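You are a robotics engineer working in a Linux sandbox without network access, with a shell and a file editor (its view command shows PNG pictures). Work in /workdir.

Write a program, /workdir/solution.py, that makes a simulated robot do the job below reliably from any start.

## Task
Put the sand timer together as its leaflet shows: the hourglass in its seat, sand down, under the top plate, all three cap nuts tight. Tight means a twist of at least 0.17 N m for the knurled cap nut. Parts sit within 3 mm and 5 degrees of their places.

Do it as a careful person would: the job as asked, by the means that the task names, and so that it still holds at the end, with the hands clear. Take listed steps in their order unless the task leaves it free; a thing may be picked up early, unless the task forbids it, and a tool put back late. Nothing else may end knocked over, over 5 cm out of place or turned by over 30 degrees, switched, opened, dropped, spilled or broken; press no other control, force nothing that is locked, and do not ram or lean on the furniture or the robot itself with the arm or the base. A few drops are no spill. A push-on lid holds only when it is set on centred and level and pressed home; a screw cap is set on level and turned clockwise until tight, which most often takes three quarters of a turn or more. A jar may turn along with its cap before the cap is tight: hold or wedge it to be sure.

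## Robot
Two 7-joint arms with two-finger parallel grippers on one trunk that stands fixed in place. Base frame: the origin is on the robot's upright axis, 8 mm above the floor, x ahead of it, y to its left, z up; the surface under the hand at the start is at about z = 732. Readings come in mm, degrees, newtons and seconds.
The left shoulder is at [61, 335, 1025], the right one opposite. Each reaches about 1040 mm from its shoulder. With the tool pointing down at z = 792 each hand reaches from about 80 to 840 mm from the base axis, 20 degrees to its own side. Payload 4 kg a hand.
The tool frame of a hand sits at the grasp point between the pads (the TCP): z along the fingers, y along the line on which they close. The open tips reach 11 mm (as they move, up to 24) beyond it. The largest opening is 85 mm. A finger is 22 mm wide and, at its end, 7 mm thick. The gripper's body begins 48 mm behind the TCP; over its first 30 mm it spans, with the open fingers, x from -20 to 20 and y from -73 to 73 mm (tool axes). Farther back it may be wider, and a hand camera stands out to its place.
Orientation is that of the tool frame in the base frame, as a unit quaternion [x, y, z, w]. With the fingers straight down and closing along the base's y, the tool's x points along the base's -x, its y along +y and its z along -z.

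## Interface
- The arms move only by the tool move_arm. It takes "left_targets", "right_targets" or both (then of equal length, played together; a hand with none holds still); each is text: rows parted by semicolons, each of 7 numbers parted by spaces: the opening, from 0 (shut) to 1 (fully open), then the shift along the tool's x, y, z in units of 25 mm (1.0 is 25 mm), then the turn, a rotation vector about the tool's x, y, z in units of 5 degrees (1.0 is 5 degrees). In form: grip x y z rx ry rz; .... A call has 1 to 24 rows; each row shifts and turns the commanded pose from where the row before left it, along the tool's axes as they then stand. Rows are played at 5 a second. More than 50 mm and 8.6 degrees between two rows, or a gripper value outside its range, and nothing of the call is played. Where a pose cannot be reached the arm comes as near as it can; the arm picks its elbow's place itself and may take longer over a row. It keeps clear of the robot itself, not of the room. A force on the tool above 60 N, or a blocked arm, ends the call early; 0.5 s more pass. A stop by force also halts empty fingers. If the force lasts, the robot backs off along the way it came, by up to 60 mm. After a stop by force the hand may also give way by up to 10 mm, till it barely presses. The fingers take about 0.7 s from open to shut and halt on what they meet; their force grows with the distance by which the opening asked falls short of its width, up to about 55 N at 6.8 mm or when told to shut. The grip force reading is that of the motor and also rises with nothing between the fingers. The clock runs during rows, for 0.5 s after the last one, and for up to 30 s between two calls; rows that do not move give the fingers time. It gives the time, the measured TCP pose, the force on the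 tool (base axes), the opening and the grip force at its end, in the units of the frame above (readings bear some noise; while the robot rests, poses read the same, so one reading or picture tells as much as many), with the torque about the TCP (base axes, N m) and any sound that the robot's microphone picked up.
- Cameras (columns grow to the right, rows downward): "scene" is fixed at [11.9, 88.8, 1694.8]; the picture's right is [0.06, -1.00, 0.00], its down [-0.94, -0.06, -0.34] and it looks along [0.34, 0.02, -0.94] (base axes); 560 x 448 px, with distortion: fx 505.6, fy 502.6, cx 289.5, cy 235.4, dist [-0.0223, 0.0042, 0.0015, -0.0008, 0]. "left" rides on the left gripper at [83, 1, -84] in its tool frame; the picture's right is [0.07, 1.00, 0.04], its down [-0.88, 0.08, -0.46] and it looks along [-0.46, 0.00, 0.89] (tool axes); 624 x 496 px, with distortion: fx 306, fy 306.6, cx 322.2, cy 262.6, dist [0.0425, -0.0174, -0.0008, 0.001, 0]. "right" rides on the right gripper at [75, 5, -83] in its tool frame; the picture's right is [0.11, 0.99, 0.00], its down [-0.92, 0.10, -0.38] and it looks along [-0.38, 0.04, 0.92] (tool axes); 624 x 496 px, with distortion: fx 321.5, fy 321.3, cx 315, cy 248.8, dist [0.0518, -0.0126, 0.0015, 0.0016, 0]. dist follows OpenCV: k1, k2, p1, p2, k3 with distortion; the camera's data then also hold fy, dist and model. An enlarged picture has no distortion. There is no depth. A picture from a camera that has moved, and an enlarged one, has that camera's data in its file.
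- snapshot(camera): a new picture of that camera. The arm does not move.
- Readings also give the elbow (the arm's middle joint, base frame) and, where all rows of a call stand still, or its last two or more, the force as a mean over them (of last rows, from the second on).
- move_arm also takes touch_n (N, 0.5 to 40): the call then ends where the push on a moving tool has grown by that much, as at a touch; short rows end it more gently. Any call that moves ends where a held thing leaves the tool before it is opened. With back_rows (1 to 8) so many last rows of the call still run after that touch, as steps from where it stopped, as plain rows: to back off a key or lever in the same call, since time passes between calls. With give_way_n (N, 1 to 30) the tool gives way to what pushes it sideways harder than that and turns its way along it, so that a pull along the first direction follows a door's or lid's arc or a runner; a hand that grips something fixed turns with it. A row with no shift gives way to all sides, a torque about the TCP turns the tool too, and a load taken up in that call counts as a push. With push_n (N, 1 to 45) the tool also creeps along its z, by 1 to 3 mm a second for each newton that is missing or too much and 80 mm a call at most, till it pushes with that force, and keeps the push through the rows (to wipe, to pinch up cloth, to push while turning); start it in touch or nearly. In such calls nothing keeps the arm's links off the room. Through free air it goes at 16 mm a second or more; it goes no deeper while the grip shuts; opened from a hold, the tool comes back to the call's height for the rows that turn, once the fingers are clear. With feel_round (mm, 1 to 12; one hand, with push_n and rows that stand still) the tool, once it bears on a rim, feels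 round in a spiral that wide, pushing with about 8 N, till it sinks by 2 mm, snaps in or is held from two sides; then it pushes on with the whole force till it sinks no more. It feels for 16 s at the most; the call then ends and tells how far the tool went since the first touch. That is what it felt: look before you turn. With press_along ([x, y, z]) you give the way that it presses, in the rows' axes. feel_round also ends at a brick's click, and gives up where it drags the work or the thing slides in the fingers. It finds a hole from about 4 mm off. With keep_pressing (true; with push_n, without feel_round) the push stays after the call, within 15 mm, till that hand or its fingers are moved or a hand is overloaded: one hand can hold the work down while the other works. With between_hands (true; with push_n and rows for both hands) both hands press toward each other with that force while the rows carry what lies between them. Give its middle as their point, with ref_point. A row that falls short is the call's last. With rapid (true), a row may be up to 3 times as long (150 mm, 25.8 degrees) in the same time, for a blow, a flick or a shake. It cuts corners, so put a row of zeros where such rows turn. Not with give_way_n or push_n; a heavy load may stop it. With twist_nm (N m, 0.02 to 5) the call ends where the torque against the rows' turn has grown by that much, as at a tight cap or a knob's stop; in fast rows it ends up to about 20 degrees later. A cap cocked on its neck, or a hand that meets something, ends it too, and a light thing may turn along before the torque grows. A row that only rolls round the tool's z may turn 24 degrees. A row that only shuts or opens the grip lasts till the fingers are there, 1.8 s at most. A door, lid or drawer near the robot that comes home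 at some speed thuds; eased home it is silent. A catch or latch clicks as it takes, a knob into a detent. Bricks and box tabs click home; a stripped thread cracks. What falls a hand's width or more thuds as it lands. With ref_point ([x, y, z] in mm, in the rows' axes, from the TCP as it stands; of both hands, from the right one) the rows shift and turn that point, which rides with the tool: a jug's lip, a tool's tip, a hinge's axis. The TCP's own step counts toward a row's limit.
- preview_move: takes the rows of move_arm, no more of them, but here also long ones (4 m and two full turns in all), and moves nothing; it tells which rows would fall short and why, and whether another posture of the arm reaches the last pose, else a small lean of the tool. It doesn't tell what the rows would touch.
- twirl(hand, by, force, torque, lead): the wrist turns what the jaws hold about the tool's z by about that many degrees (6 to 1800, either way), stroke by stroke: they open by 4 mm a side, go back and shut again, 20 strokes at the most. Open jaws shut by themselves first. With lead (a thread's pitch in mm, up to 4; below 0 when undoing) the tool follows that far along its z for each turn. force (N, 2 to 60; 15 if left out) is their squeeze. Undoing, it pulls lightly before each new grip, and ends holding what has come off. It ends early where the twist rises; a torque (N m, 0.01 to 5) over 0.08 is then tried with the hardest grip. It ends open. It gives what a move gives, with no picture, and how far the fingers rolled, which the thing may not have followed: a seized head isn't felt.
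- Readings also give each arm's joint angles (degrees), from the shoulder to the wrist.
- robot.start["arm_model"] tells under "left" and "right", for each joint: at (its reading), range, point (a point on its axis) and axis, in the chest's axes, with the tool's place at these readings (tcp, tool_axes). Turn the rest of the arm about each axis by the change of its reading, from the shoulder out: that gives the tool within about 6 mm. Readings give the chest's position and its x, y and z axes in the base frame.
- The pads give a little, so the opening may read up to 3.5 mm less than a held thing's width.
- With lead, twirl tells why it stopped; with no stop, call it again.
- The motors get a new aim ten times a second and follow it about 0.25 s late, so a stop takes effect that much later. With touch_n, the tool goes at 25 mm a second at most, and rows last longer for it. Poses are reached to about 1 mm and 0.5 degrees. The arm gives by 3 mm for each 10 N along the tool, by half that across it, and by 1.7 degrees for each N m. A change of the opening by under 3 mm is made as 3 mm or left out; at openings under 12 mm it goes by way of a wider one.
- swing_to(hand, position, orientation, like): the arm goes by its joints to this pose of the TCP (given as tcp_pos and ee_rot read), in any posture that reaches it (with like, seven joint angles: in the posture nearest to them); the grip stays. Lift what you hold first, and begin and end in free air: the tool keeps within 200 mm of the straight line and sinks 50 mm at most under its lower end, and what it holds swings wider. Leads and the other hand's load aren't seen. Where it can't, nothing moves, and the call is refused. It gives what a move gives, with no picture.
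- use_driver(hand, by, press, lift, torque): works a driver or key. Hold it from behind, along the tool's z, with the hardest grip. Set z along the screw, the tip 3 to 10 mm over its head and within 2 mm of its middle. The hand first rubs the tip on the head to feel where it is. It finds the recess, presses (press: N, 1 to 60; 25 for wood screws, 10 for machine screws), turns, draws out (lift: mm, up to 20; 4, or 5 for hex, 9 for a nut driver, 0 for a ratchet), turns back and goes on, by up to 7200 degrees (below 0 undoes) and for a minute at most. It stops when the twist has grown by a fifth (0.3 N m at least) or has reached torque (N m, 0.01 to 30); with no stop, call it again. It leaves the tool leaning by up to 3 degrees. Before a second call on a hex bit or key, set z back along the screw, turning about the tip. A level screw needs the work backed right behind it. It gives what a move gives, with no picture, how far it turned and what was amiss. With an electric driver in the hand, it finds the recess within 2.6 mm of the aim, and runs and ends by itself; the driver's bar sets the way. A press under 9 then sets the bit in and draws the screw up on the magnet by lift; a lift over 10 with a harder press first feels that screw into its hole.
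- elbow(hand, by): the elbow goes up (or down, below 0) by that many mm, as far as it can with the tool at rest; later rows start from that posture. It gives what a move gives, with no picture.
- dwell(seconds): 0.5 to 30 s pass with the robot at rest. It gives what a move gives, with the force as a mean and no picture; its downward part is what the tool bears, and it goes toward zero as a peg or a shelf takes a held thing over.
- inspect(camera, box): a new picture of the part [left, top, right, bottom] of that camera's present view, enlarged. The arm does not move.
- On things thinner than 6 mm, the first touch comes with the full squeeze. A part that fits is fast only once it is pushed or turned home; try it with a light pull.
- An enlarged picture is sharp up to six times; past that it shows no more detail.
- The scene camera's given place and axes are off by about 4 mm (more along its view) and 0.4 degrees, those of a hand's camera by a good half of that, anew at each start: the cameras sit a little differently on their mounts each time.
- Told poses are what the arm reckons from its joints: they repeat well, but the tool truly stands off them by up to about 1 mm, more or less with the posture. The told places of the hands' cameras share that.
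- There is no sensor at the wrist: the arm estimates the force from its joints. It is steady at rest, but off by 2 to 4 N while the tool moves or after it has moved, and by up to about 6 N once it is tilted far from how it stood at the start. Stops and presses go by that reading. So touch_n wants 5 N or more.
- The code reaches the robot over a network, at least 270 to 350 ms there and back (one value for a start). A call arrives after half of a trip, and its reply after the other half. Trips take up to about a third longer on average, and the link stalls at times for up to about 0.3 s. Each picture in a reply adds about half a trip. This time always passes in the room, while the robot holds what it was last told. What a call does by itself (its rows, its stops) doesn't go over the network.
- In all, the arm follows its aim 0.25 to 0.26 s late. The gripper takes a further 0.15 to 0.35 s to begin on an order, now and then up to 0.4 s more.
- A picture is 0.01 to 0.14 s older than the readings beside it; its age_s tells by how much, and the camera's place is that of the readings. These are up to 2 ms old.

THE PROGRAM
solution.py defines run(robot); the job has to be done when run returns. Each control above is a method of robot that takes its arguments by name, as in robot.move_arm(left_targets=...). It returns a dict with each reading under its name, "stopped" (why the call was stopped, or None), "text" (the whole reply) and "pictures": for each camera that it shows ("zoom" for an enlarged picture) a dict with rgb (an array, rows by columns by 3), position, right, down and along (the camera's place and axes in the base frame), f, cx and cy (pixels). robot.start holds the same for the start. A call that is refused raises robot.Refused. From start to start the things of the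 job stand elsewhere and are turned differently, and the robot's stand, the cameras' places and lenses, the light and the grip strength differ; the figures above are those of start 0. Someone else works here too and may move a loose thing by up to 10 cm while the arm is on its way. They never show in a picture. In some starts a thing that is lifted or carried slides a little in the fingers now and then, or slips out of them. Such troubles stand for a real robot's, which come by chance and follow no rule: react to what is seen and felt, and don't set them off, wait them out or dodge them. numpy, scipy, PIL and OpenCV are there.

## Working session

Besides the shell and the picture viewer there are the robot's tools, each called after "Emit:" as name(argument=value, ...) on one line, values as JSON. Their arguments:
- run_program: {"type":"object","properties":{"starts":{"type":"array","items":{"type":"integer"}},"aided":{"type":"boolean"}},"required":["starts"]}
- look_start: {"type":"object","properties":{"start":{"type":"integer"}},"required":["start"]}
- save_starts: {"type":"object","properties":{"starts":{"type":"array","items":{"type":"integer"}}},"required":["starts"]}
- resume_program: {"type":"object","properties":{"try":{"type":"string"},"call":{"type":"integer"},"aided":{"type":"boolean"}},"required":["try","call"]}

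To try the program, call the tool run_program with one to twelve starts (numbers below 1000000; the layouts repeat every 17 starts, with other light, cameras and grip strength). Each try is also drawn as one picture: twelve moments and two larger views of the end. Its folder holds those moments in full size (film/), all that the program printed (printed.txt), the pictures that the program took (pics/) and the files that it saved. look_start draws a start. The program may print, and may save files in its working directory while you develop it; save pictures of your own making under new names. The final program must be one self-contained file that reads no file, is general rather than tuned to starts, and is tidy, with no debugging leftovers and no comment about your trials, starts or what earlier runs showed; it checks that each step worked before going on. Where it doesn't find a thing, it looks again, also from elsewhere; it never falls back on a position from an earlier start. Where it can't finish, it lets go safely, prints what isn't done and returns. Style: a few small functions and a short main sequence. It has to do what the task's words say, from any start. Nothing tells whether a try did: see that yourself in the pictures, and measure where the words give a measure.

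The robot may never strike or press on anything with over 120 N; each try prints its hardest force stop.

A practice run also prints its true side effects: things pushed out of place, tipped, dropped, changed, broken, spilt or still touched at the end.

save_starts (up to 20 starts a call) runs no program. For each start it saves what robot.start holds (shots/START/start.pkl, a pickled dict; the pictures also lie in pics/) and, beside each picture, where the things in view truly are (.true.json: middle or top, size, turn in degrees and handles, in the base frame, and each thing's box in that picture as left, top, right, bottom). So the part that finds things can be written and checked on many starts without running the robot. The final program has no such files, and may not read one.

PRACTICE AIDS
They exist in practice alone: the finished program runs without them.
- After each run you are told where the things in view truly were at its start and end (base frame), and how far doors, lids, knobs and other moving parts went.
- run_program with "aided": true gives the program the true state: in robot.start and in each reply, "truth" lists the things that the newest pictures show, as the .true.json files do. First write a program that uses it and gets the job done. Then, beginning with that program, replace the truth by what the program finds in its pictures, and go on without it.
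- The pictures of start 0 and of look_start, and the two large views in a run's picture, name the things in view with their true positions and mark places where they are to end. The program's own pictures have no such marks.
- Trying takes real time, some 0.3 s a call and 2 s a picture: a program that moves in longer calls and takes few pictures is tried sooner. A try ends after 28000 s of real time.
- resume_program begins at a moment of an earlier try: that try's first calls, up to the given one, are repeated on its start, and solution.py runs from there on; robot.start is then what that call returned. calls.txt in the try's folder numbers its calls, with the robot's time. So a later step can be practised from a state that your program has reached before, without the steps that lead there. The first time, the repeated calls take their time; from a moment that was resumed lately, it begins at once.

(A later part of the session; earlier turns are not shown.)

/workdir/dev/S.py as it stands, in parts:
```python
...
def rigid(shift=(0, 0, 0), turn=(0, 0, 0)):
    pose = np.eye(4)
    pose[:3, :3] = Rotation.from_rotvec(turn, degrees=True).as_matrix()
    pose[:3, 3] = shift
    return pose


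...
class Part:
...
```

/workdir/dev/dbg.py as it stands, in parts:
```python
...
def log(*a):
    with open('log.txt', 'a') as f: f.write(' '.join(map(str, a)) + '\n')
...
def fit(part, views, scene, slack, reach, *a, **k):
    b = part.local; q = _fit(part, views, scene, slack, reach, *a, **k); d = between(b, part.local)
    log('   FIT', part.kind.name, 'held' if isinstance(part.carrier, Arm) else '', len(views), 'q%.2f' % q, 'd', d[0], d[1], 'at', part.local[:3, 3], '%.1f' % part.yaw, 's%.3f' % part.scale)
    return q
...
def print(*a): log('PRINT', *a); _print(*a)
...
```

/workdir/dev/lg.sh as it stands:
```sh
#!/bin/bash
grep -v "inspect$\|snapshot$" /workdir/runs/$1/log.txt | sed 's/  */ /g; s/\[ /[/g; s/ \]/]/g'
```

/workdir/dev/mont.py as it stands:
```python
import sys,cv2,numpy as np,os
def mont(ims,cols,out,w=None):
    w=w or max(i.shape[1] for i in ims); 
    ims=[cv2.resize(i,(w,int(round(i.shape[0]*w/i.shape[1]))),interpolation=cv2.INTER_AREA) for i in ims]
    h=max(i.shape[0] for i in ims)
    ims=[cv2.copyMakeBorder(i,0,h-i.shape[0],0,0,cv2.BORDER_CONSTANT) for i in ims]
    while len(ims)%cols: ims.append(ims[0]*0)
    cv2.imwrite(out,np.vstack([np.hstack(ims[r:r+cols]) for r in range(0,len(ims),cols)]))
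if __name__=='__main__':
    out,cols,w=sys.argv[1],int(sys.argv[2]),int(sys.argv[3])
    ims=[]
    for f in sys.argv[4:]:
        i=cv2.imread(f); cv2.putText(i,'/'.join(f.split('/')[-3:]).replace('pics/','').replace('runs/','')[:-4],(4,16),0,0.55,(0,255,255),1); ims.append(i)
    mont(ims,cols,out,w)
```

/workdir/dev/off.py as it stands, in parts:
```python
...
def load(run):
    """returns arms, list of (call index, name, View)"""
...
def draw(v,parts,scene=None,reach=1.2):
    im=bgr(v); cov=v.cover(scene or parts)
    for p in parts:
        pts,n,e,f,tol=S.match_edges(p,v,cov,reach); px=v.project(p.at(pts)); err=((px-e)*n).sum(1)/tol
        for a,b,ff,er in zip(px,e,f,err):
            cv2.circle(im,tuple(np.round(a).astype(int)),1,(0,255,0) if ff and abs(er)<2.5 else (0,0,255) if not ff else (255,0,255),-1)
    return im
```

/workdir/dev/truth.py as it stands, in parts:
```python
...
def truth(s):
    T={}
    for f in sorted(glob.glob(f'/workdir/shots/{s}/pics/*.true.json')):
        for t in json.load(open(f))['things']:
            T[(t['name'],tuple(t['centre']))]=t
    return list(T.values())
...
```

View /workdir/runs/017_start3/film.png

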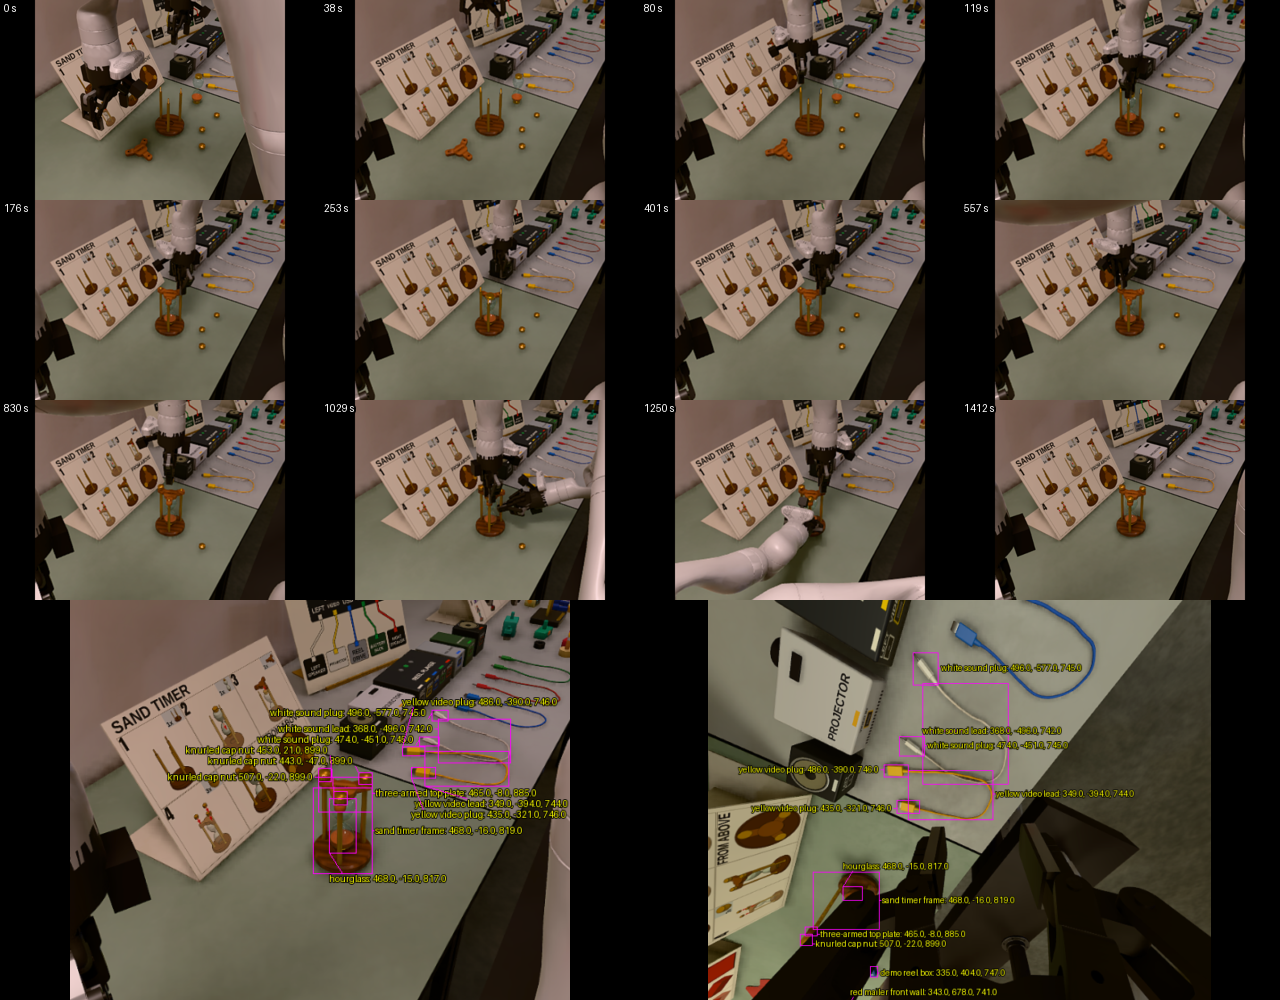

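```bash
cd /workdir && dev/lg.sh 017_start3 | awk '/tighten_nut/{f=1} f' | grep -v "ERR" | cut -c1-260 | head -110
```

```text
273 tighten_nut>travel r t565 [512.9, -21.2, 987.0] h34.8 l0.0 F [0.5, -0.4, 1.3] w 31.6 0.0 q7 -32.6 ez 1278.0
 FIT frame 1 q1.00 d [0.06 -0.41 0.] [0. 0. 0.07] at [473.37 -16.28 741.48] -8.1 s0.992
275 tighten_nut>plan_hold>reaches preview_move every row is in reach
276 tighten_nut l t571 [441.2, 109.3, 991.3] h-77.8 l65.5 F [1.7, 3.0, -2.0] w 25.9 0.1 q7 11.0 ez 1074.0
 FIT frame 1 q0.92 d [-0.05 0.23 0.] [0. 0. -0.02] at [473.35 -16.04 741.48] -8.1 s0.992
278 tighten_nut>creep l t577 [438.9, 108.5, 874.0] h-78.1 l64.8 F [1.6, 1.2, -0.9] w 25.9 0.0 q7 12.8 ez 1007.9
279 tighten_nut>creep l t578 [439.5, 104.0, 857.3] h-78.2 l64.8 F [1.1, 2.2, -1.1] w 25.9 0.1 q7 11.6 ez 999.0
280 tighten_nut>creep l t581 [448.6, 67.8, 840.7] h-78.1 l64.8 F [1.0, 1.2, -2.3] w 25.9 0.0 q7 -2.0 ez 979.8
281 tighten_nut>creep l t584 [456.4, 31.8, 823.8] h-78.1 l64.8 F [1.8, 2.6, -1.8] w 25.9 0.0 q7 -9.8 ez 942.1
282 tighten_nut>jaws l t586 [456.5, 32.1, 823.9] h-77.6 l64.8 F [0.8, 2.0, -2.5] w 9.2 43.8 q7 -11.1 ez 937.9
283 tighten_nut>creep r t589 [512.0, -21.9, 952.4] h35.0 l-0.1 F [1.6, 2.1, 0.2] w 31.6 0.1 q7 -34.4 ez 1264.0
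 FIT frame 1 q0.81 d [-0.73 0.41 0.] [0. 0. 0.97] at [472.69 -15.53 741.48] -7.1 s0.992
285 tighten_nut>creep r t591 [512.3, -20.2, 940.5] h34.6 l0.0 F [0.8, 2.5, 0.8] w 31.6 0.0 q7 -35.4 ez 1260.1
286 tighten_nut>creep r t592 [511.5, -20.9, 928.6] h35.2 l0.0 F [0.2, 0.8, 0.6] w 31.6 0.0 q7 -35.5 ez 1256.9
287 tighten_nut>creep r t594 [512.4, -20.3, 923.2] h34.6 l0.0 F [0.9, 1.4, 1.7] w 31.6 0.2 q7 -36.1 ez 1255.0
288 tighten_nut>screw r t656 [512.9, -20.4, 922.5] h-145.6 l0.1 F [0.4, -0.5, 0.5] w 31.6 0.0 q7 -163.1 ez 1342.1 fingers rolled: 900.0 strokes: 6
289 tighten_nut>gap_under_nut r t662 [513.3, -20.6, 952.4] h11.7 l0.2 F [1.4, 0.1, 0.2] w 31.6 0.0 q7 -24.6 ez 1362.0
290 tighten_nut>gap_under_nut r t664 [512.8, -20.4, 952.3] h35.2 l0.2 F [0.6, 0.4, -0.6] w 31.6 0.0 q7 -4.0 ez 1361.2
 FIT frame 1 q0.85 d [0.25 0.27 0.] [0. 0. 0.32] at [472.97 -15.29 741.48] -6.8 s0.992
 FIT cap nut 1 q1.00 d [0.05 0.08 -0.79] [0. 0. 0.] at [39.75 -0.05 153.96] -96.8 s0.992
293 tighten_nut>creep r t666 [512.9, -20.3, 940.2] h34.9 l-0.4 F [1.5, 0.2, 0.4] w 31.6 0.0 q7 -4.2 ez 1356.9
294 tighten_nut>creep r t668 [512.3, -19.9, 927.8] h34.9 l0.2 F [-0.8, 0.8, 1.0] w 31.6 0.1 q7 -4.1 ez 1356.1
295 tighten_nut>creep r t669 [512.5, -20.0, 921.7] h34.4 l0.1 F [1.0, 0.3, -0.1] w 31.6 0.1 q7 -5.0 ez 1354.0
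296 tighten_nut>screw r t732 [512.6, -20.4, 921.1] h-146.4 l0.0 F [0.0, 1.3, 0.6] w 31.6 0.1 q7 -162.9 ez 1340.1 fingers rolled: 900.0 strokes: 6
297 tighten_nut>gap_under_nut r t738 [512.6, -19.9, 951.3] h11.3 l0.2 F [1.8, 1.0, -0.6] w 31.6 0.0 q7 -24.3 ez 1363.1
298 tighten_nut>gap_under_nut r t739 [512.7, -20.1, 950.5] h35.0 l0.2 F [1.8, 0.1, -0.2] w 31.6 0.1 q7 -3.3 ez 1361.8
 FIT frame 1 q0.84 d [-0.42 -0.27 0.] [0. 0. -0.23] at [472.52 -15.51 741.48] -7.0 s0.992
 FIT cap nut 1 q1.00 d [0.04 0.07 -1.93] [0. 0. 0.] at [39.82 -0.09 152.02] -97.0 s0.992
301 tighten_nut>creep r t742 [512.0, -20.4, 937.9] h34.8 l-0.1 F [-0.1, 1.4, -0.4] w 31.6 0.1 q7 -3.5 ez 1358.1
302 tighten_nut>creep r t743 [511.6, -20.8, 925.9] h34.8 l-0.3 F [0.2, 0.9, -0.3] w 31.6 0.1 q7 -3.6 ez 1355.1
303 tighten_nut>creep r t745 [512.5, -20.2, 920.7] h34.8 l0.3 F [0.2, 0.3, 0.8] w 31.6 0.0 q7 -3.7 ez 1355.1
304 tighten_nut>screw r t788 [511.6, -21.0, 919.8] h-62.7 l-0.4 F [-0.4, 0.9, 1.0] w 31.6 0.0 q7 -89.0 ez 1357.0 fingers rolled: 512.0 strokes: 5 stopped: the twist at the wrist rose to the torque asked for
305 tighten_nut>gap_under_nut r t792 [511.9, -21.0, 949.2] h34.8 l-0.1 F [0.2, 0.4, 0.3] w 31.6 0.1 q7 -3.1 ez 1360.9
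 FIT frame 1 q0.84 d [-0.12 -0.26 0.] [0. 0. -0.54] at [472.37 -15.76 741.48] -7.6 s0.992
 FIT cap nut 1 q1.00 d [0.02 0.05 -1.23] [0. 0. 0.] at [39.87 -0.11 150.79] -97.6 s0.992
308 tighten_nut>let_go>jaws l t795 [456.5, 32.1, 823.9] h-77.7 l64.8 F [2.2, 1.6, -2.3] w 19.9 0.1 q7 -11.0 ez 937.9
309 tighten_nut>let_go l t798 [439.1, 111.7, 862.2] h-77.7 l64.8 F [3.0, 1.3, -1.5] w 19.9 0.1 q7 13.3 ez 1010.2
310 tighten_nut>park>travel l t804 [379.2, 518.3, 1085.5] h60.4 l-0.5 F [1.9, 0.9, -0.3] w 19.9 0.1 q7 -54.4 ez 1412.1
311 pick>travel r t806 [344.9, -150.9, 986.7] h29.9 l0.4 F [1.5, 1.9, 0.1] w 38.4 0.1 q7 -3.5 ez 1441.8
 FIT cap nut 1 q1.00 d [0.52 -0.04 0.] [0. 0. 0.] at [344.95 -150.16 741.48] -150.0 s0.992
313 pick>creep r t812 [344.5, -150.3, 865.8] h29.8 l0.0 F [1.6, 0.7, 0.4] w 38.4 0.1 q7 -6.7 ez 1420.9
314 pick>creep r t814 [345.1, -150.3, 846.1] h29.7 l0.0 F [-0.4, 1.4, 1.6] w 38.4 0.1 q7 -7.4 ez 1414.3
315 pick>creep r t817 [344.8, -150.6, 807.5] h30.3 l-0.1 F [0.3, 0.8, 0.3] w 38.4 0.0 q7 -8.7 ez 1397.1
 FIT cap nut 1 q0.94 d [-0.52 0.13 0.] [0. 0. 0.] at [345.47 -150.01 741.48] -150.0 s0.992
317 pick>creep r t819 [345.7, -150.4, 788.9] h30.3 l-0.1 F [-0.4, 1.0, 0.4] w 38.4 0.0 q7 -9.2 ez 1386.0
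318 pick>creep r t821 [344.6, -149.7, 773.3] h29.8 l-0.2 F [0.1, 1.5, 1.4] w 38.4 0.1 q7 -10.1 ez 1377.1
319 pick>creep r t822 [345.9, -150.2, 768.0] h29.8 l0.3 F [1.7, 1.3, 0.8] w 38.4 0.0 q7 -9.5 ez 1374.0
320 pick>jaws r t824 [345.9, -150.1, 768.1] h29.8 l0.3 F [2.0, 1.2, 0.9] w 20.8 43.9 q7 -9.4 ez 1374.0
321 pick r t826 [346.3, -150.0, 818.9] h29.8 l0.5 F [0.2, 0.4, 0.9] w 20.8 43.7 q7 -8.1 ez 1402.0
 FIT cap nut held 1 q1.00 d [-0.16 0.13 0.] [0. 0. -0.] at [-0.33 0.01 26.62] -150.0 s0.992
323 put_nut>carry>travel r t830 [456.7, 18.5, 985.5] h22.2 l0.8 F [0.1, 0.0, -0.4] w 20.8 44.1 q7 -22.9 ez 1380.8
 FIT frame 1 q1.00 d [-0.52 0.23 0.] [0. 0. -0.14] at [471.88 -15.47 741.48] -7.7 s0.992
325 put_nut>mount>look r t832 [456.7, 18.6, 949.1] h22.2 l0.8 F [-1.3, 0.9, -1.1] w 20.8 44.1 q7 -23.2 ez 1375.1
 FIT frame 1 q1.00 d [0.24 -0.41 0.] [0. 0. 0.11] at [472.06 -15.91 741.48] -7.6 s0.992
 FIT cap nut held 1 q1.00 d [0.07 -0.01 0.] [0. 0. -0.] at [-0.4 0. 26.62] -157.7 s0.992
328 put_nut>mount>sunk>creep r t834 [458.4, 16.6, 941.9] h22.3 l0.3 F [1.2, -0.1, -0.3] w 20.8 43.5 q7 -22.9 ez 1372.1
329 put_nut>mount>sunk>creep r t836 [459.2, 17.0, 937.2] h22.3 l0.3 F [1.4, 1.5, -1.1] w 20.8 44.0 q7 -22.9 ez 1370.1
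330 put_nut>mount>sunk>feel r t839 [459.5, 17.4, 926.9] h22.3 l0.3 F [-0.8, 0.9, -0.5] w 20.8 43.5 q7 -23.0 ez 1367.1 stopped in row 11 (right hand): TOUCH 
 FEEL [0.77 -0.28 9.93] [-0.09 -0.05 -0.06]
331 put_nut>mount>look r t840 [456.9, 20.5, 951.0] h21.9 l0.2 F [-0.1, 2.2, -1.3] w 20.8 43.9 q7 -23.2 ez 1372.8
 FIT frame 1 q1.00 d [-0.26 0.19 0.] [0. 0. -0.06] at [471.83 -15.69 741.48] -7.7 s0.992
 FIT cap nut held 1 q1.00 d [1.3 0.36 0.] [0. 0. -0.] at [-1.71 0.37 27.69] -157.9 s0.992
334 put_nut>mount>sunk>creep r t843 [458.1, 21.3, 943.8] h22.3 l0.3 F [1.2, 1.5, 0.4] w 20.8 43.9 q7 -23.2 ez 1369.9
335 put_nut>mount>sunk>creep r t844 [457.5, 22.3, 937.2] h22.3 l0.3 F [0.8, -1.0, 1.3] w 20.8 44.1 q7 -23.4 ez 1369.0
336 put_nut>mount>sunk>feel r t848 [457.4, 22.6, 924.7] h22.3 l0.4 F [-0.9, 1.4, -0.9] w 20.8 44.3 q7 -23.3 ez 1366.1 stopped in row 13 (right hand): TOUCH 
 FEEL [-0.42 -0.95 13.2] [0.11 0.11 -0.12]
337 put_nut>mount>let_go>jaws r t850 [458.0, 21.7, 924.7] h22.3 l0.4 F [-0.5, -0.3, -1.5] w 31.6 0.1 q7 -23.3 ez 1366.1
338 put_nut>mount>let_go r t852 [457.9, 21.0, 986.5] h22.1 l0.4 F [1.2, 1.3, 0.6] w 31.6 0.1 q7 -22.7 ez 1379.1
 FIT frame 1 q1.00 d [-1.67 1.12 0.] [0. 0. 0.2] at [470.33 -14.36 741.48] -7.5 s0.992
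 FIT cap nut 1 q1.00 d [0.27 0. 0.] [0. 0. 0.] at [-20.07 34.22 154.74] -157.5 s0.992
341 tighten_nut>travel r t855 [455.9, 22.3, 986.2] h41.9 l0.0 F [0.6, 0.8, -0.4] w 31.6 0.0 q7 -5.3 ez 1375.9
 FIT frame 1 q1.00 d [0.03 -0.05 0.] [0. 0. 0.15] at [470.36 -14.41 741.48] -7.3 s0.992
343 tighten_nut>plan_hold>reaches preview_move left hand would fall short: row 3, 4 (row 3: the arm would meet the other arm; short by 106.0 mm and 11.0 degrees; another posture of the arm reaches 
344 tighten_nut>plan_hold>reaches preview_move left hand would fall short: row 3, 4 (row 3: the arm would meet the other arm; short by 71.0 mm and 8.0 degrees; another posture of the arm reaches th
345 tighten_nut>plan_hold>reaches preview_move every row is in reach
346 tighten_nut l t865 [361.8, -84.4, 994.0] h23.1 l64.8 F [2.1, 1.2, -0.7] w 25.9 0.1 q7 -135.5 ez 1330.0
 FIT frame 1 q1.00 d [0.1 -0.07 0.] [0. 0. 0.05] at [470.44 -14.49 741.48] -7.2 s0.992
348 tighten_nut>creep l t871 [362.9, -81.7, 874.4] h22.6 l64.8 F [2.5, 0.6, 0.5] w 25.9 0.1 q7 -148.1 ez 1265.1
349 tighten_nut>creep l t873 [367.6, -79.0, 857.1] h22.6 l64.8 F [2.9, 0.6, -0.6] w 25.9 0.1 q7 -149.7 ez 1254.8
350 tighten_nut>creep l t876 [401.5, -64.8, 839.7] h22.6 l65.2 F [2.5, 1.4, -0.3] w 25.9 0.1 q7 -151.8 ez 1244.9
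351 tighten_nut>creep l t879 [435.7, -50.5, 823.6] h22.6 l65.3 F [3.4, 0.8, -0.7] w 25.9 0.1 q7 -153.1 ez 1235.0
352 tighten_nut>jaws l t881 [435.4, -50.6, 823.7] h22.8 l65.3 F [2.7, 1.9, -0.9] w 9.2 43.8 q7 -153.0 ez 1235.0
353 tighten_nut>creep r t883 [454.6, 21.6, 952.5] h41.8 l0.0 F [0.1, 2.3, 0.9] w 31.6 0.0 q7 -6.0 ez 1371.0
 FIT frame 1 q0.97 d [-0.2 0.3 0.] [0. 0. -0.1] at [470.28 -14.16 741.48] -7.3 s0.992
355 tighten_nut>creep r t885 [455.4, 22.7, 940.0] h42.5 l0.0 F [0.3, 0.3, 0.4] w 31.6 0.1 q7 -5.7 ez 1367.1
356 tighten_nut>creep r t887 [455.2, 22.6, 928.9] h41.8 l0.0 F [0.6, 0.6, -0.4] w 31.6 0.1 q7 -6.3 ez 1365.0
357 tighten_nut>creep r t888 [454.5, 22.4, 923.2] h42.5 l0.0 F [0.9, 1.2, 0.6] w 31.6 0.0 q7 -6.0 ez 1364.2
358 tighten_nut>screw r t954 [455.1, 22.7, 923.6] h-127.6 l-0.7 F [0.7, 0.7, 0.3] w 31.6 0.1 q7 -158.0 ez 1364.1 fingers rolled: 890.0 strokes: 6
359 tighten_nut>gap_under_nut r t960 [455.2, 22.5, 953.4] h34.1 l-0.1 F [1.3, 0.8, 0.7] w 31.6 0.1 q7 -14.5 ez 1370.0
360 tighten_nut>gap_under_nut r t961 [455.1, 22.4, 953.8] h42.2 l-0.1 F [0.8, 1.8, -0.2] w 31.6 0.1 q7 -7.4 ez 1369.0
 FIT frame 1 q0.97 d [0.09 -0.08 0.] [0. 0. -0.5] at [470.36 -14.26 741.48] -7.9 s0.992
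 FIT cap nut 1 q1.00 d [-0.02 0.03 -0.87] [0. 0. 0.] at [-19.81 34.35 153.87] -157.9 s0.992
363 tighten_nut>creep r t964 [455.5, 22.5, 939.2] h42.1 l-0.1 F [0.9, -0.1, 0.3] w 31.6 0.0 q7 -7.7 ez 1366.1
364 tighten_nut>creep r t965 [455.2, 22.5, 927.9] h42.1 l-0.1 F [0.0, -0.3, 1.9] w 31.6 0.0 q7 -7.9 ez 1363.0
365 tighten_nut>creep r t967 [455.7, 21.8, 921.6] h42.1 l0.3 F [1.2, 1.7, 0.8] w 31.6 0.1 q7 -8.0 ez 1363.0
366 tighten_nut>screw r t1029 [455.2, 21.4, 921.1] h-128.2 l0.2 F [1.8, 1.5, 0.3] w 31.6 0.0 q7 -154.5 ez 1356.0 fingers rolled: 890.0 strokes: 6
367 tighten_nut>gap_under_nut r t1035 [455.5, 21.5, 951.0] h34.3 l0.0 F [1.9, 0.5, 0.3] w 31.6 0.1 q7 -11.8 ez 1371.9
368 tighten_nut>gap_under_nut r t1036 [455.1, 21.9, 951.8] h42.1 l0.1 F [1.2, 1.0, 0.8] w 31.6 0.1 q7 -5.0 ez 1371.2
 FIT frame 1 q0.92 d [-0.18 0.05 0.] [0. 0. 0.1] at [470.18 -14.18 741.48] -7.8 s0.992
 FIT cap nut 1 q1.00 d [-0.02 0.02 -1.99] [0. 0. 0.] at [-19.78 34.34 151.88] -157.8 s0.992
371 tighten_nut>creep r t1038 [455.5, 22.2, 937.0] h41.9 l0.0 F [1.5, 0.7, 1.3] w 31.6 0.0 q7 -5.2 ez 1368.1
372 tighten_nut>creep r t1040 [455.4, 22.7, 925.8] h42.6 l0.1 F [0.9, 0.3, 1.8] w 31.6 0.0 q7 -4.6 ez 1365.1
373 tighten_nut>creep r t1042 [454.9, 22.8, 919.8] h42.2 l-0.3 F [1.1, 0.3, -0.3] w 31.6 0.1 q7 -5.2 ez 1362.9
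374 tighten_nut>screw r t1094 [456.1, 21.8, 919.9] h30.6 l-0.5 F [0.3, 1.5, 0.6] w 31.6 0.1 q7 -14.8 ez 1363.0 fingers rolled: 533.0 strokes: 6 stopped: the twist at the wrist rose to the torque asked for
375 tighten_nut>gap_under_nut r t1096 [455.2, 21.9, 950.0] h42.2 l-0.1 F [0.6, 0.4, -0.3] w 31.6 0.0 q7 -4.8 ez 1371.1
 FIT frame 1 q0.97 d [0.27 -0.23 0.] [0. 0. -0.62] at [470.42 -14.44 741.48] -8.4 s0.992
 FIT cap nut 1 q1.00 d [-0. -0.01 -0.92] [0. 0. 0.] at [-19.78 34.36 150.96] -158.4 s0.992
378 tighten_nut>let_go>jaws l t1099 [435.5, -50.8, 823.7] h23.0 l65.2 F [3.1, 1.1, -1.2] w 19.9 0.0 q7 -152.9 ez 1235.1
379 tighten_nut>let_go l t1102 [360.4, -82.4, 861.9] h22.8 l65.2 F [3.5, 0.8, -0.8] w 19.9 0.1 q7 -149.5 ez 1254.9
380 tighten_nut>park>travel l t1107 [377.6, 516.8, 1086.3] h60.4 l-0.1 F [0.8, 0.9, -1.8] w 19.9 0.0 q7 -20.7 ez 1439.0
```

```bash
cd /workdir && dev/lg.sh 017_start34 | awk '/FIT top plate 1/{f=1} f' | grep -v "ERR\|survey\|FIT .* 8 q\|park" | cut -c1-200 | head -90
```

```text
 FIT top plate 1 q0.92 d [2.46 -0.79 0.] [0. 0. 0.06] at [327.16 318.04 733.55] 86.9 s1.058
71 pick>creep l t147 [328.9, 386.8, 861.6] h-92.9 l14.9 F [-0.3, -0.6, 2.0] w 39.2 0.1 q7 133.1 ez 1423.0
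72 pick>creep l t150 [329.2, 385.8, 837.5] h-92.9 l14.8 F [-0.6, 0.2, 0.9] w 39.2 0.0 q7 134.8 ez 1413.9
73 pick>creep l t152 [329.8, 375.0, 800.3] h-92.9 l14.8 F [0.0, 0.1, 0.0] w 39.2 0.0 q7 137.6 ez 1396.1
 FIT top plate 1 q0.43 d [-0.45 0.09 0.] [0. 0. -0.04] at [327.05 317.6 733.55] 86.9 s1.058
PRINT Trouble: the top plate is not where it was expected.
75 make_safe>let_go>jaws l t155 [329.8, 375.2, 800.3] h-92.9 l14.8 F [0.0, 0.2, 0.1] w 50.0 0.0 q7 137.6 ez 1396.0
76 make_safe>let_go l t158 [330.1, 398.3, 887.5] h-92.9 l14.9 F [1.8, -0.4, -1.6] w 50.0 0.1 q7 132.9 ez 1430.1
78 make_safe>let_go>jaws r t165 [379.9, -519.2, 1081.1] h-59.9 l0.2 F [-0.1, -0.9, 1.5] w 85.3 0.1 q7 -27.4 ez 1441.1
79 make_safe>let_go r t166 [379.9, -519.2, 1081.1] h-59.9 l0.2 F [-0.2, -0.8, 1.5] w 85.3 0.0 q7 -27.4 ez 1441.1
100 pick>travel l t208 [329.9, 387.0, 978.3] h-92.9 l14.9 F [0.3, 0.9, -0.7] w 38.9 0.1 q7 122.2 ez 1443.1
 FIT top plate 1 q0.89 d [0.5 0.88 0.] [0. 0. -0.12] at [327.02 317.64 733.55] 86.9 s1.058
102 pick>creep l t214 [330.1, 387.2, 858.7] h-92.8 l15.0 F [-0.1, -0.3, 1.4] w 38.9 0.0 q7 121.3 ez 1418.1
103 pick>creep l t216 [330.0, 386.2, 839.3] h-93.1 l15.0 F [-0.4, 1.6, 0.4] w 38.9 0.1 q7 121.6 ez 1409.1
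104 pick>creep l t219 [330.3, 375.1, 799.7] h-93.1 l15.1 F [0.7, -1.0, 1.5] w 38.9 0.0 q7 119.7 ez 1388.1
 FIT top plate 1 q0.39 d [0.03 -0.22 0.] [0. 0. 0.08] at [327.25 317.65 733.55] 87.0 s1.058
PRINT Trouble: the top plate is not where it was expected.
106 make_safe>let_go>jaws l t221 [330.6, 375.3, 800.0] h-93.1 l15.0 F [0.5, -0.9, 1.7] w 49.7 0.1 q7 119.7 ez 1388.1
107 make_safe>let_go l t224 [331.5, 398.8, 886.9] h-93.1 l15.0 F [0.6, 0.7, -1.3] w 49.7 0.1 q7 123.3 ez 1425.8
109 make_safe>let_go>jaws r t231 [380.3, -519.2, 1081.4] h-59.7 l0.1 F [0.0, -1.3, 2.2] w 85.3 0.0 q7 -30.7 ez 1441.0
110 make_safe>let_go r t232 [380.3, -519.2, 1081.4] h-59.7 l0.1 F [0.0, -1.3, 2.3] w 85.3 0.1 q7 -30.7 ez 1441.0
131 pick>travel l t278 [331.1, 386.9, 979.0] h-93.0 l14.8 F [0.5, -0.4, -0.6] w 38.9 0.1 q7 111.2 ez 1435.0
 FIT top plate 1 q0.79 d [0.36 0.46 0.] [0. 0. -0.09] at [327.56 317.56 733.55] 86.9 s1.058
133 pick>creep l t285 [331.1, 386.9, 863.0] h-92.9 l15.3 F [0.5, -1.8, 2.1] w 38.9 0.1 q7 101.5 ez 1399.1
134 pick>creep l t287 [331.1, 384.9, 839.1] h-93.0 l15.3 F [0.3, -0.3, 0.5] w 38.9 0.2 q7 99.3 ez 1389.0
135 pick>creep l t290 [330.5, 375.7, 799.9] h-92.9 l14.7 F [0.6, 0.4, 0.6] w 38.9 0.1 q7 94.3 ez 1371.0
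 FIT top plate 1 q0.47 d [-0.14 0.35 0.] [0. 0. 0.08] at [327.2 317.44 733.55] 87.0 s1.058
PRINT Trouble: the top plate is not where it was expected.
137 make_safe>let_go>jaws l t292 [330.0, 375.4, 800.0] h-92.9 l14.6 F [0.8, 0.7, 0.4] w 50.0 0.1 q7 94.2 ez 1371.0
138 make_safe>let_go l t295 [331.6, 398.7, 886.9] h-92.9 l14.6 F [0.5, -1.0, -0.6] w 50.0 0.0 q7 104.4 ez 1408.8
140 make_safe>let_go>jaws r t303 [380.6, -519.1, 1082.0] h-59.8 l-0.2 F [0.1, -0.9, 1.4] w 85.3 0.1 q7 -36.1 ez 1438.0
141 make_safe>let_go r t304 [380.7, -519.0, 1082.2] h-59.8 l-0.2 F [0.1, -0.8, 1.6] w 85.3 0.0 q7 -36.1 ez 1438.0
162 pick>travel l t345 [331.6, 386.9, 979.5] h-93.1 l15.0 F [0.5, -0.3, 0.3] w 38.3 0.1 q7 45.5 ez 1223.0
 FIT top plate 1 q0.80 d [-0.37 0.5 0.] [0. 0. -0.16] at [327.4 316.89 733.55] 86.8 s1.058
164 pick>creep l t351 [331.4, 385.6, 863.0] h-92.8 l14.9 F [0.2, 0.1, 1.1] w 38.3 0.1 q7 40.6 ez 1159.0
165 pick>creep l t353 [331.5, 384.2, 839.2] h-92.8 l14.9 F [-0.1, 0.4, 0.3] w 38.3 0.1 q7 39.5 ez 1146.1
166 pick>creep l t356 [330.2, 374.6, 799.7] h-93.4 l15.1 F [-0.4, 1.6, 2.6] w 38.3 0.2 q7 36.1 ez 1118.0
 FIT top plate 1 q0.73 d [-0.17 0.41 0.] [0. 0. 0.02] at [326.98 316.75 733.55] 86.9 s1.058
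168 pick>creep l t358 [330.4, 369.0, 781.6] h-93.2 l15.0 F [0.5, 1.3, 1.3] w 38.3 0.1 q7 34.2 ez 1107.1
169 pick>creep l t360 [328.9, 364.7, 766.9] h-92.9 l15.0 F [1.2, 0.7, -0.1] w 38.3 0.1 q7 31.7 ez 1093.9
170 pick>creep l t362 [329.8, 364.4, 761.0] h-93.3 l15.1 F [0.6, 1.1, -0.1] w 38.3 0.1 q7 32.1 ez 1089.1
171 pick>jaws l t364 [329.7, 364.3, 761.1] h-93.4 l15.1 F [0.9, 1.2, 0.1] w 20.8 38.9 q7 32.1 ez 1090.0
172 pick l t366 [330.7, 377.9, 810.5] h-93.3 l15.0 F [0.7, -0.1, -2.3] w 20.8 38.6 q7 37.2 ez 1124.9
 FIT top plate held 1 q0.83 d [-0.43 0.71 -1.12] [0.08 -0.74 -0.51] at [38.93 0.75 40.2] 86.4 s1.058
174 set_down>carry>travel l t370 [541.3, 246.6, 979.7] h-93.2 l15.8 F [-0.7, -0.4, -2.3] w 20.8 39.0 q7 44.0 ez 1229.0
175 set_down>creep l t377 [542.0, 246.2, 859.4] h-93.2 l15.8 F [0.8, -0.7, 0.8] w 20.8 38.6 q7 41.1 ez 1170.0
176 set_down>creep l t381 [542.1, 245.8, 779.7] h-93.2 l15.8 F [1.3, -0.2, 1.3] w 20.8 38.5 q7 39.3 ez 1123.1
177 set_down>feel l t385 [542.4, 245.2, 761.2] h-93.2 l15.8 F [0.5, -0.8, 1.6] w 20.8 39.5 q7 38.9 ez 1111.0 stopped in row 17 (left hand): TOUCH t
 FEEL [-5.06 -1.44 19.77] [-0.13 -0.01 -0.19]
178 set_down>let_go>jaws l t387 [541.7, 246.1, 761.1] h-93.2 l15.8 F [0.8, -0.6, 1.1] w 31.6 0.1 q7 38.9 ez 1111.1
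179 set_down>let_go l t390 [543.3, 270.9, 848.2] h-93.2 l15.8 F [0.7, -1.1, -3.1] w 31.6 0.1 q7 43.9 ez 1162.0
181 pick>travel l t396 [500.5, 177.6, 978.8] h26.6 l0.2 F [0.8, 0.4, -0.4] w 38.9 0.1 q7 -74.6 ez 1363.0
 FIT top plate 1 q0.77 d [-0.04 -0.93 0.] [0. -0. 0.01] at [538.7 197.73 733.56] -153.4 s1.058
183 pick>creep l t402 [500.3, 178.9, 858.1] h26.5 l-0.0 F [-0.7, 1.1, 0.7] w 38.3 0.2 q7 -81.6 ez 1321.9
184 pick>creep l t404 [500.2, 178.6, 837.9] h26.5 l-0.0 F [-0.7, 0.9, 0.7] w 38.3 0.0 q7 -82.7 ez 1314.1
185 pick>creep l t407 [500.9, 179.2, 800.5] h26.5 l0.1 F [0.5, -0.8, 1.6] w 38.3 0.0 q7 -85.8 ez 1296.1
 FIT top plate 1 q0.70 d [-0.39 0.73 0.] [0. 0. -0.17] at [539.37 197.25 733.55] -153.6 s1.058
187 pick>creep l t410 [501.6, 178.8, 779.6] h26.6 l-0.1 F [0.8, 0.8, 1.4] w 38.3 0.0 q7 -86.8 ez 1284.9
188 pick>creep l t411 [501.5, 178.3, 766.2] h26.5 l-0.1 F [-0.6, 0.4, -0.1] w 38.3 0.1 q7 -87.6 ez 1278.9
189 pick>creep l t413 [501.4, 178.8, 759.4] h26.5 l0.0 F [0.4, -0.2, 0.2] w 38.9 0.0 q7 -88.0 ez 1276.0
190 pick>jaws l t415 [501.5, 178.4, 759.7] h26.5 l0.0 F [0.4, -0.1, 0.4] w 21.3 39.0 q7 -88.0 ez 1276.0
191 pick l t416 [501.6, 178.3, 810.2] h26.5 l-0.0 F [0.1, -0.2, -2.0] w 0.0 32.0 q7 -84.7 ez 1301.0 stopped in row 6 (left hand): the held thing left the tool; the commanded pose is now the measured o
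PRINT Trouble: the left arm did not arrive: stopped in row 6 (left hand): the held thing left the tool; the commanded pose is now the measured one.
192 make_safe>let_go>jaws l t418 [502.1, 178.4, 810.6] h26.5 l-0.0 F [0.1, -0.6, -1.7] w 10.8 0.0 q7 -84.5 ez 1301.0
193 make_safe>let_go l t422 [501.4, 178.8, 900.4] h26.5 l-0.0 F [1.0, 0.2, -1.4] w 10.8 0.1 q7 -78.3 ez 1340.0
195 make_safe>let_go>jaws r t427 [381.2, -518.0, 1082.9] h-59.9 l0.4 F [-0.9, -0.3, 2.0] w 85.3 0.0 q7 -49.2 ez 1423.0
196 make_safe>let_go r t428 [381.2, -518.0, 1082.9] h-59.9 l0.4 F [-0.9, -0.3, 1.9] w 85.3 0.0 q7 -49.2 ez 1423.0
PRINT Not done: put the top plate on, put nut 1 on, tighten nut 1, put nut 2 on, tighten nut 2, put nut 3 on, tighten nut 3.
real 341.2147226333618 cpu 16.914645998
```

View /workdir/runs/017_start34/film.png

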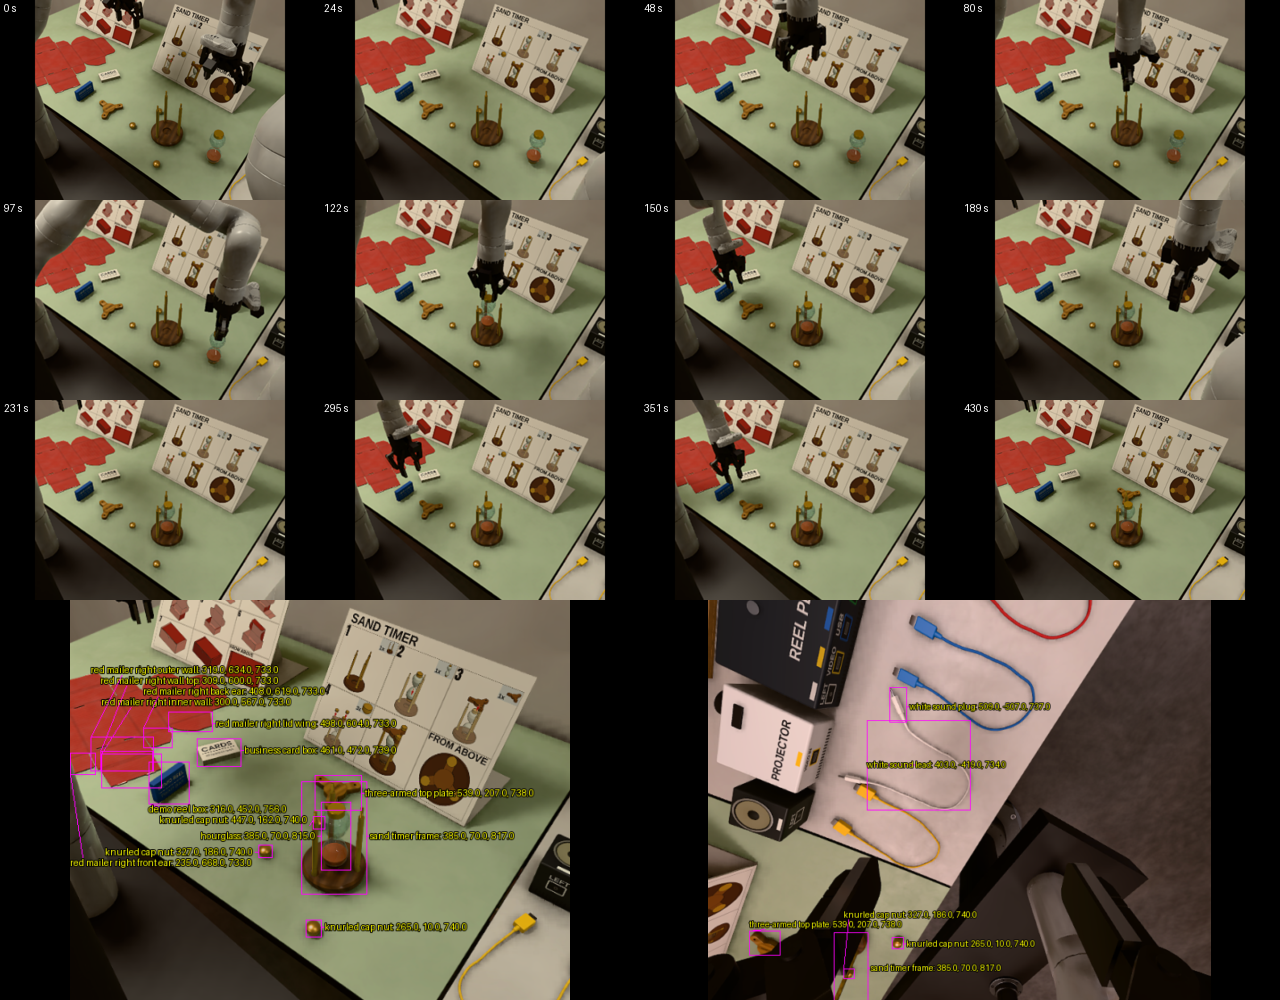

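```bash
cd /workdir && cat dev/off.py && cat dev/truth.py | head -30 && python3 - <<'E'
import json,glob
for s in (3,34,35,47,49):
    f=glob.glob(f'shots/{s}/pics/*scene*.true.json')
    if f:
        d=json.load(open(f[0]))
        print(s,[(t['name'][:10],t.get('size'),t.get('middle')) for t in (d if isinstance(d,list) else d['things']) if any(k in t['name'] for k in('frame','hourglass','plate','nut'))][:4])
E
```

```text
import pickle,glob,os,sys,cv2,numpy as np,json
sys.path.insert(0,'/workdir/dev')
from mont import mont
from truth import truth
def build(parts=None):
    files=sorted(glob.glob('/workdir/dev/p[0-9]*.py'))
    src=''.join(open(f).read() for f in files)
    open('/workdir/dev/S.py','w').write(src)
build()
import S
np.set_printoptions(precision=2, suppress=True, linewidth=200)
class Fake: pass
def load(run):
    """returns arms, list of (call index, name, View)"""
    run='/workdir/runs/'+run
    rec=pickle.load(open(run+'/rec.pkl','rb'))
    ims={}
    for f in sorted(glob.glob(run+'/pics/*.png')):
        if 'scene' in f: continue
        im=cv2.imread(f)[:,:,::-1].copy(); ims[int(im.sum())]=(im,f)
    def fill(r):
        for c,p in list(r['pictures'].items()):
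            if c!='scene': p['rgb'],p['file']=ims.get(p['rgb'],(np.zeros((496,624,3),np.uint8),None))
    fill(rec[0][2]); rb=Fake(); rb.start=rec[0][2]
    arms={s:S.Arm(rb,s) for s in ('left','right')}; out=[]
    for i,(n,kw,r) in enumerate(rec[1:],1):
        if isinstance(r,str): continue
        if 't' in r:
            for a in arms.values(): a.reading=r
        if n in('snapshot','inspect'):
            fill(r); p=r['pictures'].get('zoom') or r['pictures'][kw['camera']]
            v=S.View(p,arms[kw['camera']]); v.call=i; v.kind=n; v.file=p['file']; out.append(v)
    return arms,out
RUNS=['013_start0']+['014_start%d'%s for s in (18,19,21,22,24,25,26,28,30,31,32,33)]
def start_of(run): return int(run.split('start')[1])
def bgr(v): return np.ascontiguousarray(np.clip(v.rgb,0,255).astype(np.uint8)[:,:,::-1])
def gt(r):
    s=start_of(r)%17; T={}
    for t in truth(s)+truth(s+17): T[(t['name'],tuple(np.round(np.array(t['centre'][:2])/8)))]=t
    out={'nut':[], 'leaflet':[]}
    for t in T.values():
        n=t['name']; c=np.array(t['centre'],float); z=t['foot_top_z'] if 'foot_top_z' in t else [0,0]; c[2]=z[0]
        if 'timer frame' in n: out['frame']=(c,t['yaw']+90,(z[1]-z[0])/158.5)
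        elif n=='hourglass': out['hourglass']=(c,0)
        elif 'top plate' in n: out['plate']=(c-8*S.toward(t['yaw']+90),t['yaw']+90)
        elif 'cap nut' in n: out['nut'].append(c)
        elif 'leaflet' in n: out['leaflet'].append((c,t['yaw'],t['size']))
    return out
def draw(v,parts,scene=None,reach=1.2):
    im=bgr(v); cov=v.cover(scene or parts)
    for p in parts:
        pts,n,e,f,tol=S.match_edges(p,v,cov,reach); px=v.project(p.at(pts)); err=((px-e)*n).sum(1)/tol
        for a,b,ff,er in zip(px,e,f,err):
            cv2.circle(im,tuple(np.round(a).astype(int)),1,(0,255,0) if ff and abs(er)<2.5 else (0,0,255) if not ff else (255,0,255),-1)
    return im
import json,glob
def truth(s):
    T={}
    for f in sorted(glob.glob(f'/workdir/shots/{s}/pics/*.true.json')):
        for t in json.load(open(f))['things']:
            T[(t['name'],tuple(t['centre']))]=t
    return list(T.values())
if __name__=='__main__':
  for s in range(17):
    print('--',s)
    for t in sorted(truth(s),key=lambda t:t['name']):
        if any(k in t['name'] for k in ['sand timer','hourglass','top plate','cap nut','leaflet']):
            print('  ',t['name'],t['centre'],t.get('size'),t.get('yaw'),t.get('tilt'),t.get('foot_top_z'))
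    print('    others:',sorted({t['name'] for t in truth(s)}-{'sand timer frame','hourglass','three-armed top plate','knurled cap nut','leaflet'}))
3 [('sand timer', [107.0, 107.0, 159.0], None), ('hourglass', [44.0, 44.0, 130.0], None), ('three-arme', [95.0, 82.0, 13.0], None), ('knurled ca', [21.0, 21.0, 16.0], None)]
```

```bash
cd /workdir && cat > dev/t7.py <<'E'
from off import *
arms,V=load('017_start34')
ims=[]
for call,pl,yaw in ((74,(327.05,317.6,733.55),86.9),(186,(539.37,197.25,733.55),-153.6)):
    v=[v for v in V if v.call==call][0]
    import re
    cal=[l for l in open('/workdir/runs/017_start34/log.txt') if 'CAL' in l]; print(cal)
    p=S.Part(S.PLATE,S.rigid(pl,S.UP*yaw),1.058)
    print(S.fit(p,[v],[p],(4,4,0,0,0,4),6),p.place); ims.append(draw(v,[p]))
    print(S.fit(p,[v],[p],(4,4,0,0,0,4),3,True),p.place,p.scale); ims.append(draw(v,[p]))
cv2.imwrite('/tmp/a.png',np.vstack([np.hstack(ims[:2]),np.hstack(ims[2:])]))
E
python3 dev/t7.py; cd dev; python3 -c "
from truth import *
for s in range(34):
    T=truth(s); print(s,{t['name'][:8]:t['size'] for t in T if any(k in t['name'] for k in('frame','hourglass','plate','nut'))})
" | sed 's/\.0//g'
```

```text
['   CAL q0.95 [384.06  68.82 732.31] 49.4 s1.063 [ 0.33 -0.27  0.38] [ 0.05  0.07 -0.1 ]\n', '   CAL q1.00 [385.28  69.92 735.13] 49.3 s1.058 [ 0.6 -0.8 -1.9] [0.03 0.23 0.18]\n', '   CAL q0.98 [385.28  69.92 733.55] 49.3 s1.058 [-0.8   0.19  0.33] [-0.03  0.03 -0.12]\n']
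0.42071197411003236 [328.4  319.39 733.55]
0.4477124183006536 [328.18 319.3  733.55] 1.0466986038642532
['   CAL q0.95 [384.06  68.82 732.31] 49.4 s1.063 [ 0.33 -0.27  0.38] [ 0.05  0.07 -0.1 ]\n', '   CAL q1.00 [385.28  69.92 735.13] 49.3 s1.058 [ 0.6 -0.8 -1.9] [0.03 0.23 0.18]\n', '   CAL q0.98 [385.28  69.92 733.55] 49.3 s1.058 [-0.8   0.19  0.33] [-0.03  0.03 -0.12]\n']
0.7687296416938111 [537.17 197.56 733.55]
0.7934426229508197 [537.21 197.84 733.55] 1.04790852009558
0 {'sand tim': [114, 114, 170], 'hourglas': [47, 47, 139], 'three-ar': [101, 88, 14], 'knurled ': [22, 22, 18]}
1 {'sand tim': [103, 103, 153], 'hourglas': [43, 43, 125], 'three-ar': [91, 79, 12], 'knurled ': [20, 20, 16]}
2 {'sand tim': [103, 103, 154], 'hourglas': [43, 43, 126], 'three-ar': [92, 79, 12], 'knurled ': [20, 20, 16]}
3 {'sand tim': [107, 107, 159], 'hourglas': [44, 44, 130], 'three-ar': [95, 82, 13], 'knurled ': [21, 21, 16]}
4 {'sand tim': [116, 116, 172], 'hourglas': [48, 48, 141], 'three-ar': [103, 89, 14], 'knurled ': [23, 23, 18]}
5 {'sand tim': [105, 105, 156], 'hourglas': [43, 43, 128], 'three-ar': [93, 80, 12], 'knurled ': [21, 21, 16]}
6 {}
7 {'sand tim': [117, 117, 174], 'hourglas': [49, 49, 143], 'three-ar': [104, 90, 14], 'knurled ': [23, 23, 18]}
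8 {'sand tim': [109, 109, 163], 'hourglas': [45, 45, 133], 'three-ar': [97, 84, 13], 'knurled ': [21, 21, 17]}
9 {'sand tim': [110, 110, 163], 'hourglas': [45, 45, 134], 'three-ar': [97, 84, 13], 'knurled ': [22, 22, 17]}
10 {'sand tim': [106, 106, 158], 'hourglas': [44, 44, 129], 'three-ar': [94, 81, 13], 'knurled ': [21, 21, 16]}
11 {'sand tim': [110, 110, 164], 'hourglas': [46, 46, 134], 'three-ar': [98, 84, 13], 'knurled ': [22, 22, 17]}
12 {'sand tim': [113, 113, 168], 'hourglas': [47, 47, 137], 'three-ar': [100, 86, 13], 'knurled ': [22, 22, 17]}
13 {'sand tim': [111, 111, 165], 'hourglas': [46, 46, 135], 'three-ar': [98, 85, 13], 'knurled ': [22, 22, 17]}
14 {'sand tim': [118, 118, 176], 'hourglas': [49, 49, 144], 'three-ar': [105, 91, 14], 'knurled ': [23, 23, 18]}
15 {'sand tim': [110, 110, 163], 'hourglas': [45, 45, 133], 'three-ar': [97, 84, 13], 'knurled ': [22, 22, 17]}
16 {'sand tim': [102, 102, 152], 'hourglas': [42, 42, 124], 'three-ar': [90, 78, 12], 'knurled ': [20, 20, 16]}
17 {'sand tim': [114, 114, 170], 'hourglas': [47, 47, 139], 'three-ar': [101, 88, 14], 'knurled ': [22, 22, 18]}
18 {'sand tim': [103, 103, 153], 'hourglas': [43, 43, 125], 'three-ar': [91, 79, 12], 'knurled ': [20, 20, 16]}
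19 {'sand tim': [103, 103, 154], 'hourglas': [43, 43, 126], 'three-ar': [92, 79, 12], 'knurled ': [20, 20, 16]}
20 {'sand tim': [107, 107, 159], 'hourglas': [44, 44, 130], 'three-ar': [95, 82, 13], 'knurled ': [21, 21, 16]}
21 {'sand tim': [116, 116, 172], 'hourglas': [48, 48, 141], 'three-ar': [103, 89, 14], 'knurled ': [23, 23, 18]}
22 {'sand tim': [105, 105, 156], 'hourglas': [43, 43, 128], 'three-ar': [93, 80, 12], 'knurled ': [21, 21, 16]}
23 {}
24 {'sand tim': [117, 117, 174], 'hourglas': [49, 49, 143], 'three-ar': [104, 90, 14], 'knurled ': [23, 23, 18]}
25 {'sand tim': [109, 109, 163], 'hourglas': [45, 45, 133], 'three-ar': [97, 84, 13], 'knurled ': [21, 21, 17]}
26 {'sand tim': [110, 110, 163], 'hourglas': [45, 45, 134], 'three-ar': [97, 84, 13], 'knurled ': [22, 22, 17]}
27 {'sand tim': [106, 106, 158], 'hourglas': [44, 44, 129], 'three-ar': [94, 81, 13], 'knurled ': [21, 21, 16]}
28 {'sand tim': [110, 110, 164], 'hourglas': [46, 46, 134], 'three-ar': [98, 84, 13], 'knurled ': [22, 22, 17]}
29 {'sand tim': [113, 113, 168], 'hourglas': [47, 47, 137], 'three-ar': [100, 86, 13], 'knurled ': [22, 22, 17]}
30 {'sand tim': [111, 111, 165], 'hourglas': [46, 46, 135], 'three-ar': [98, 85, 13], 'knurled ': [22, 22, 17]}
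31 {'sand tim': [118, 118, 176], 'hourglas': [49, 49, 144], 'three-ar': [105, 91, 14], 'knurled ': [23, 23, 18]}
32 {'sand tim': [110, 110, 163], 'hourglas': [45, 45, 133], 'three-ar': [97, 84, 13], 'knurled ': [22, 22, 17]}
33 {'sand tim': [102, 102, 152], 'hourglas': [42, 42, 124], 'three-ar': [90, 78, 12], 'knurled ': [20, 20, 16]}
```

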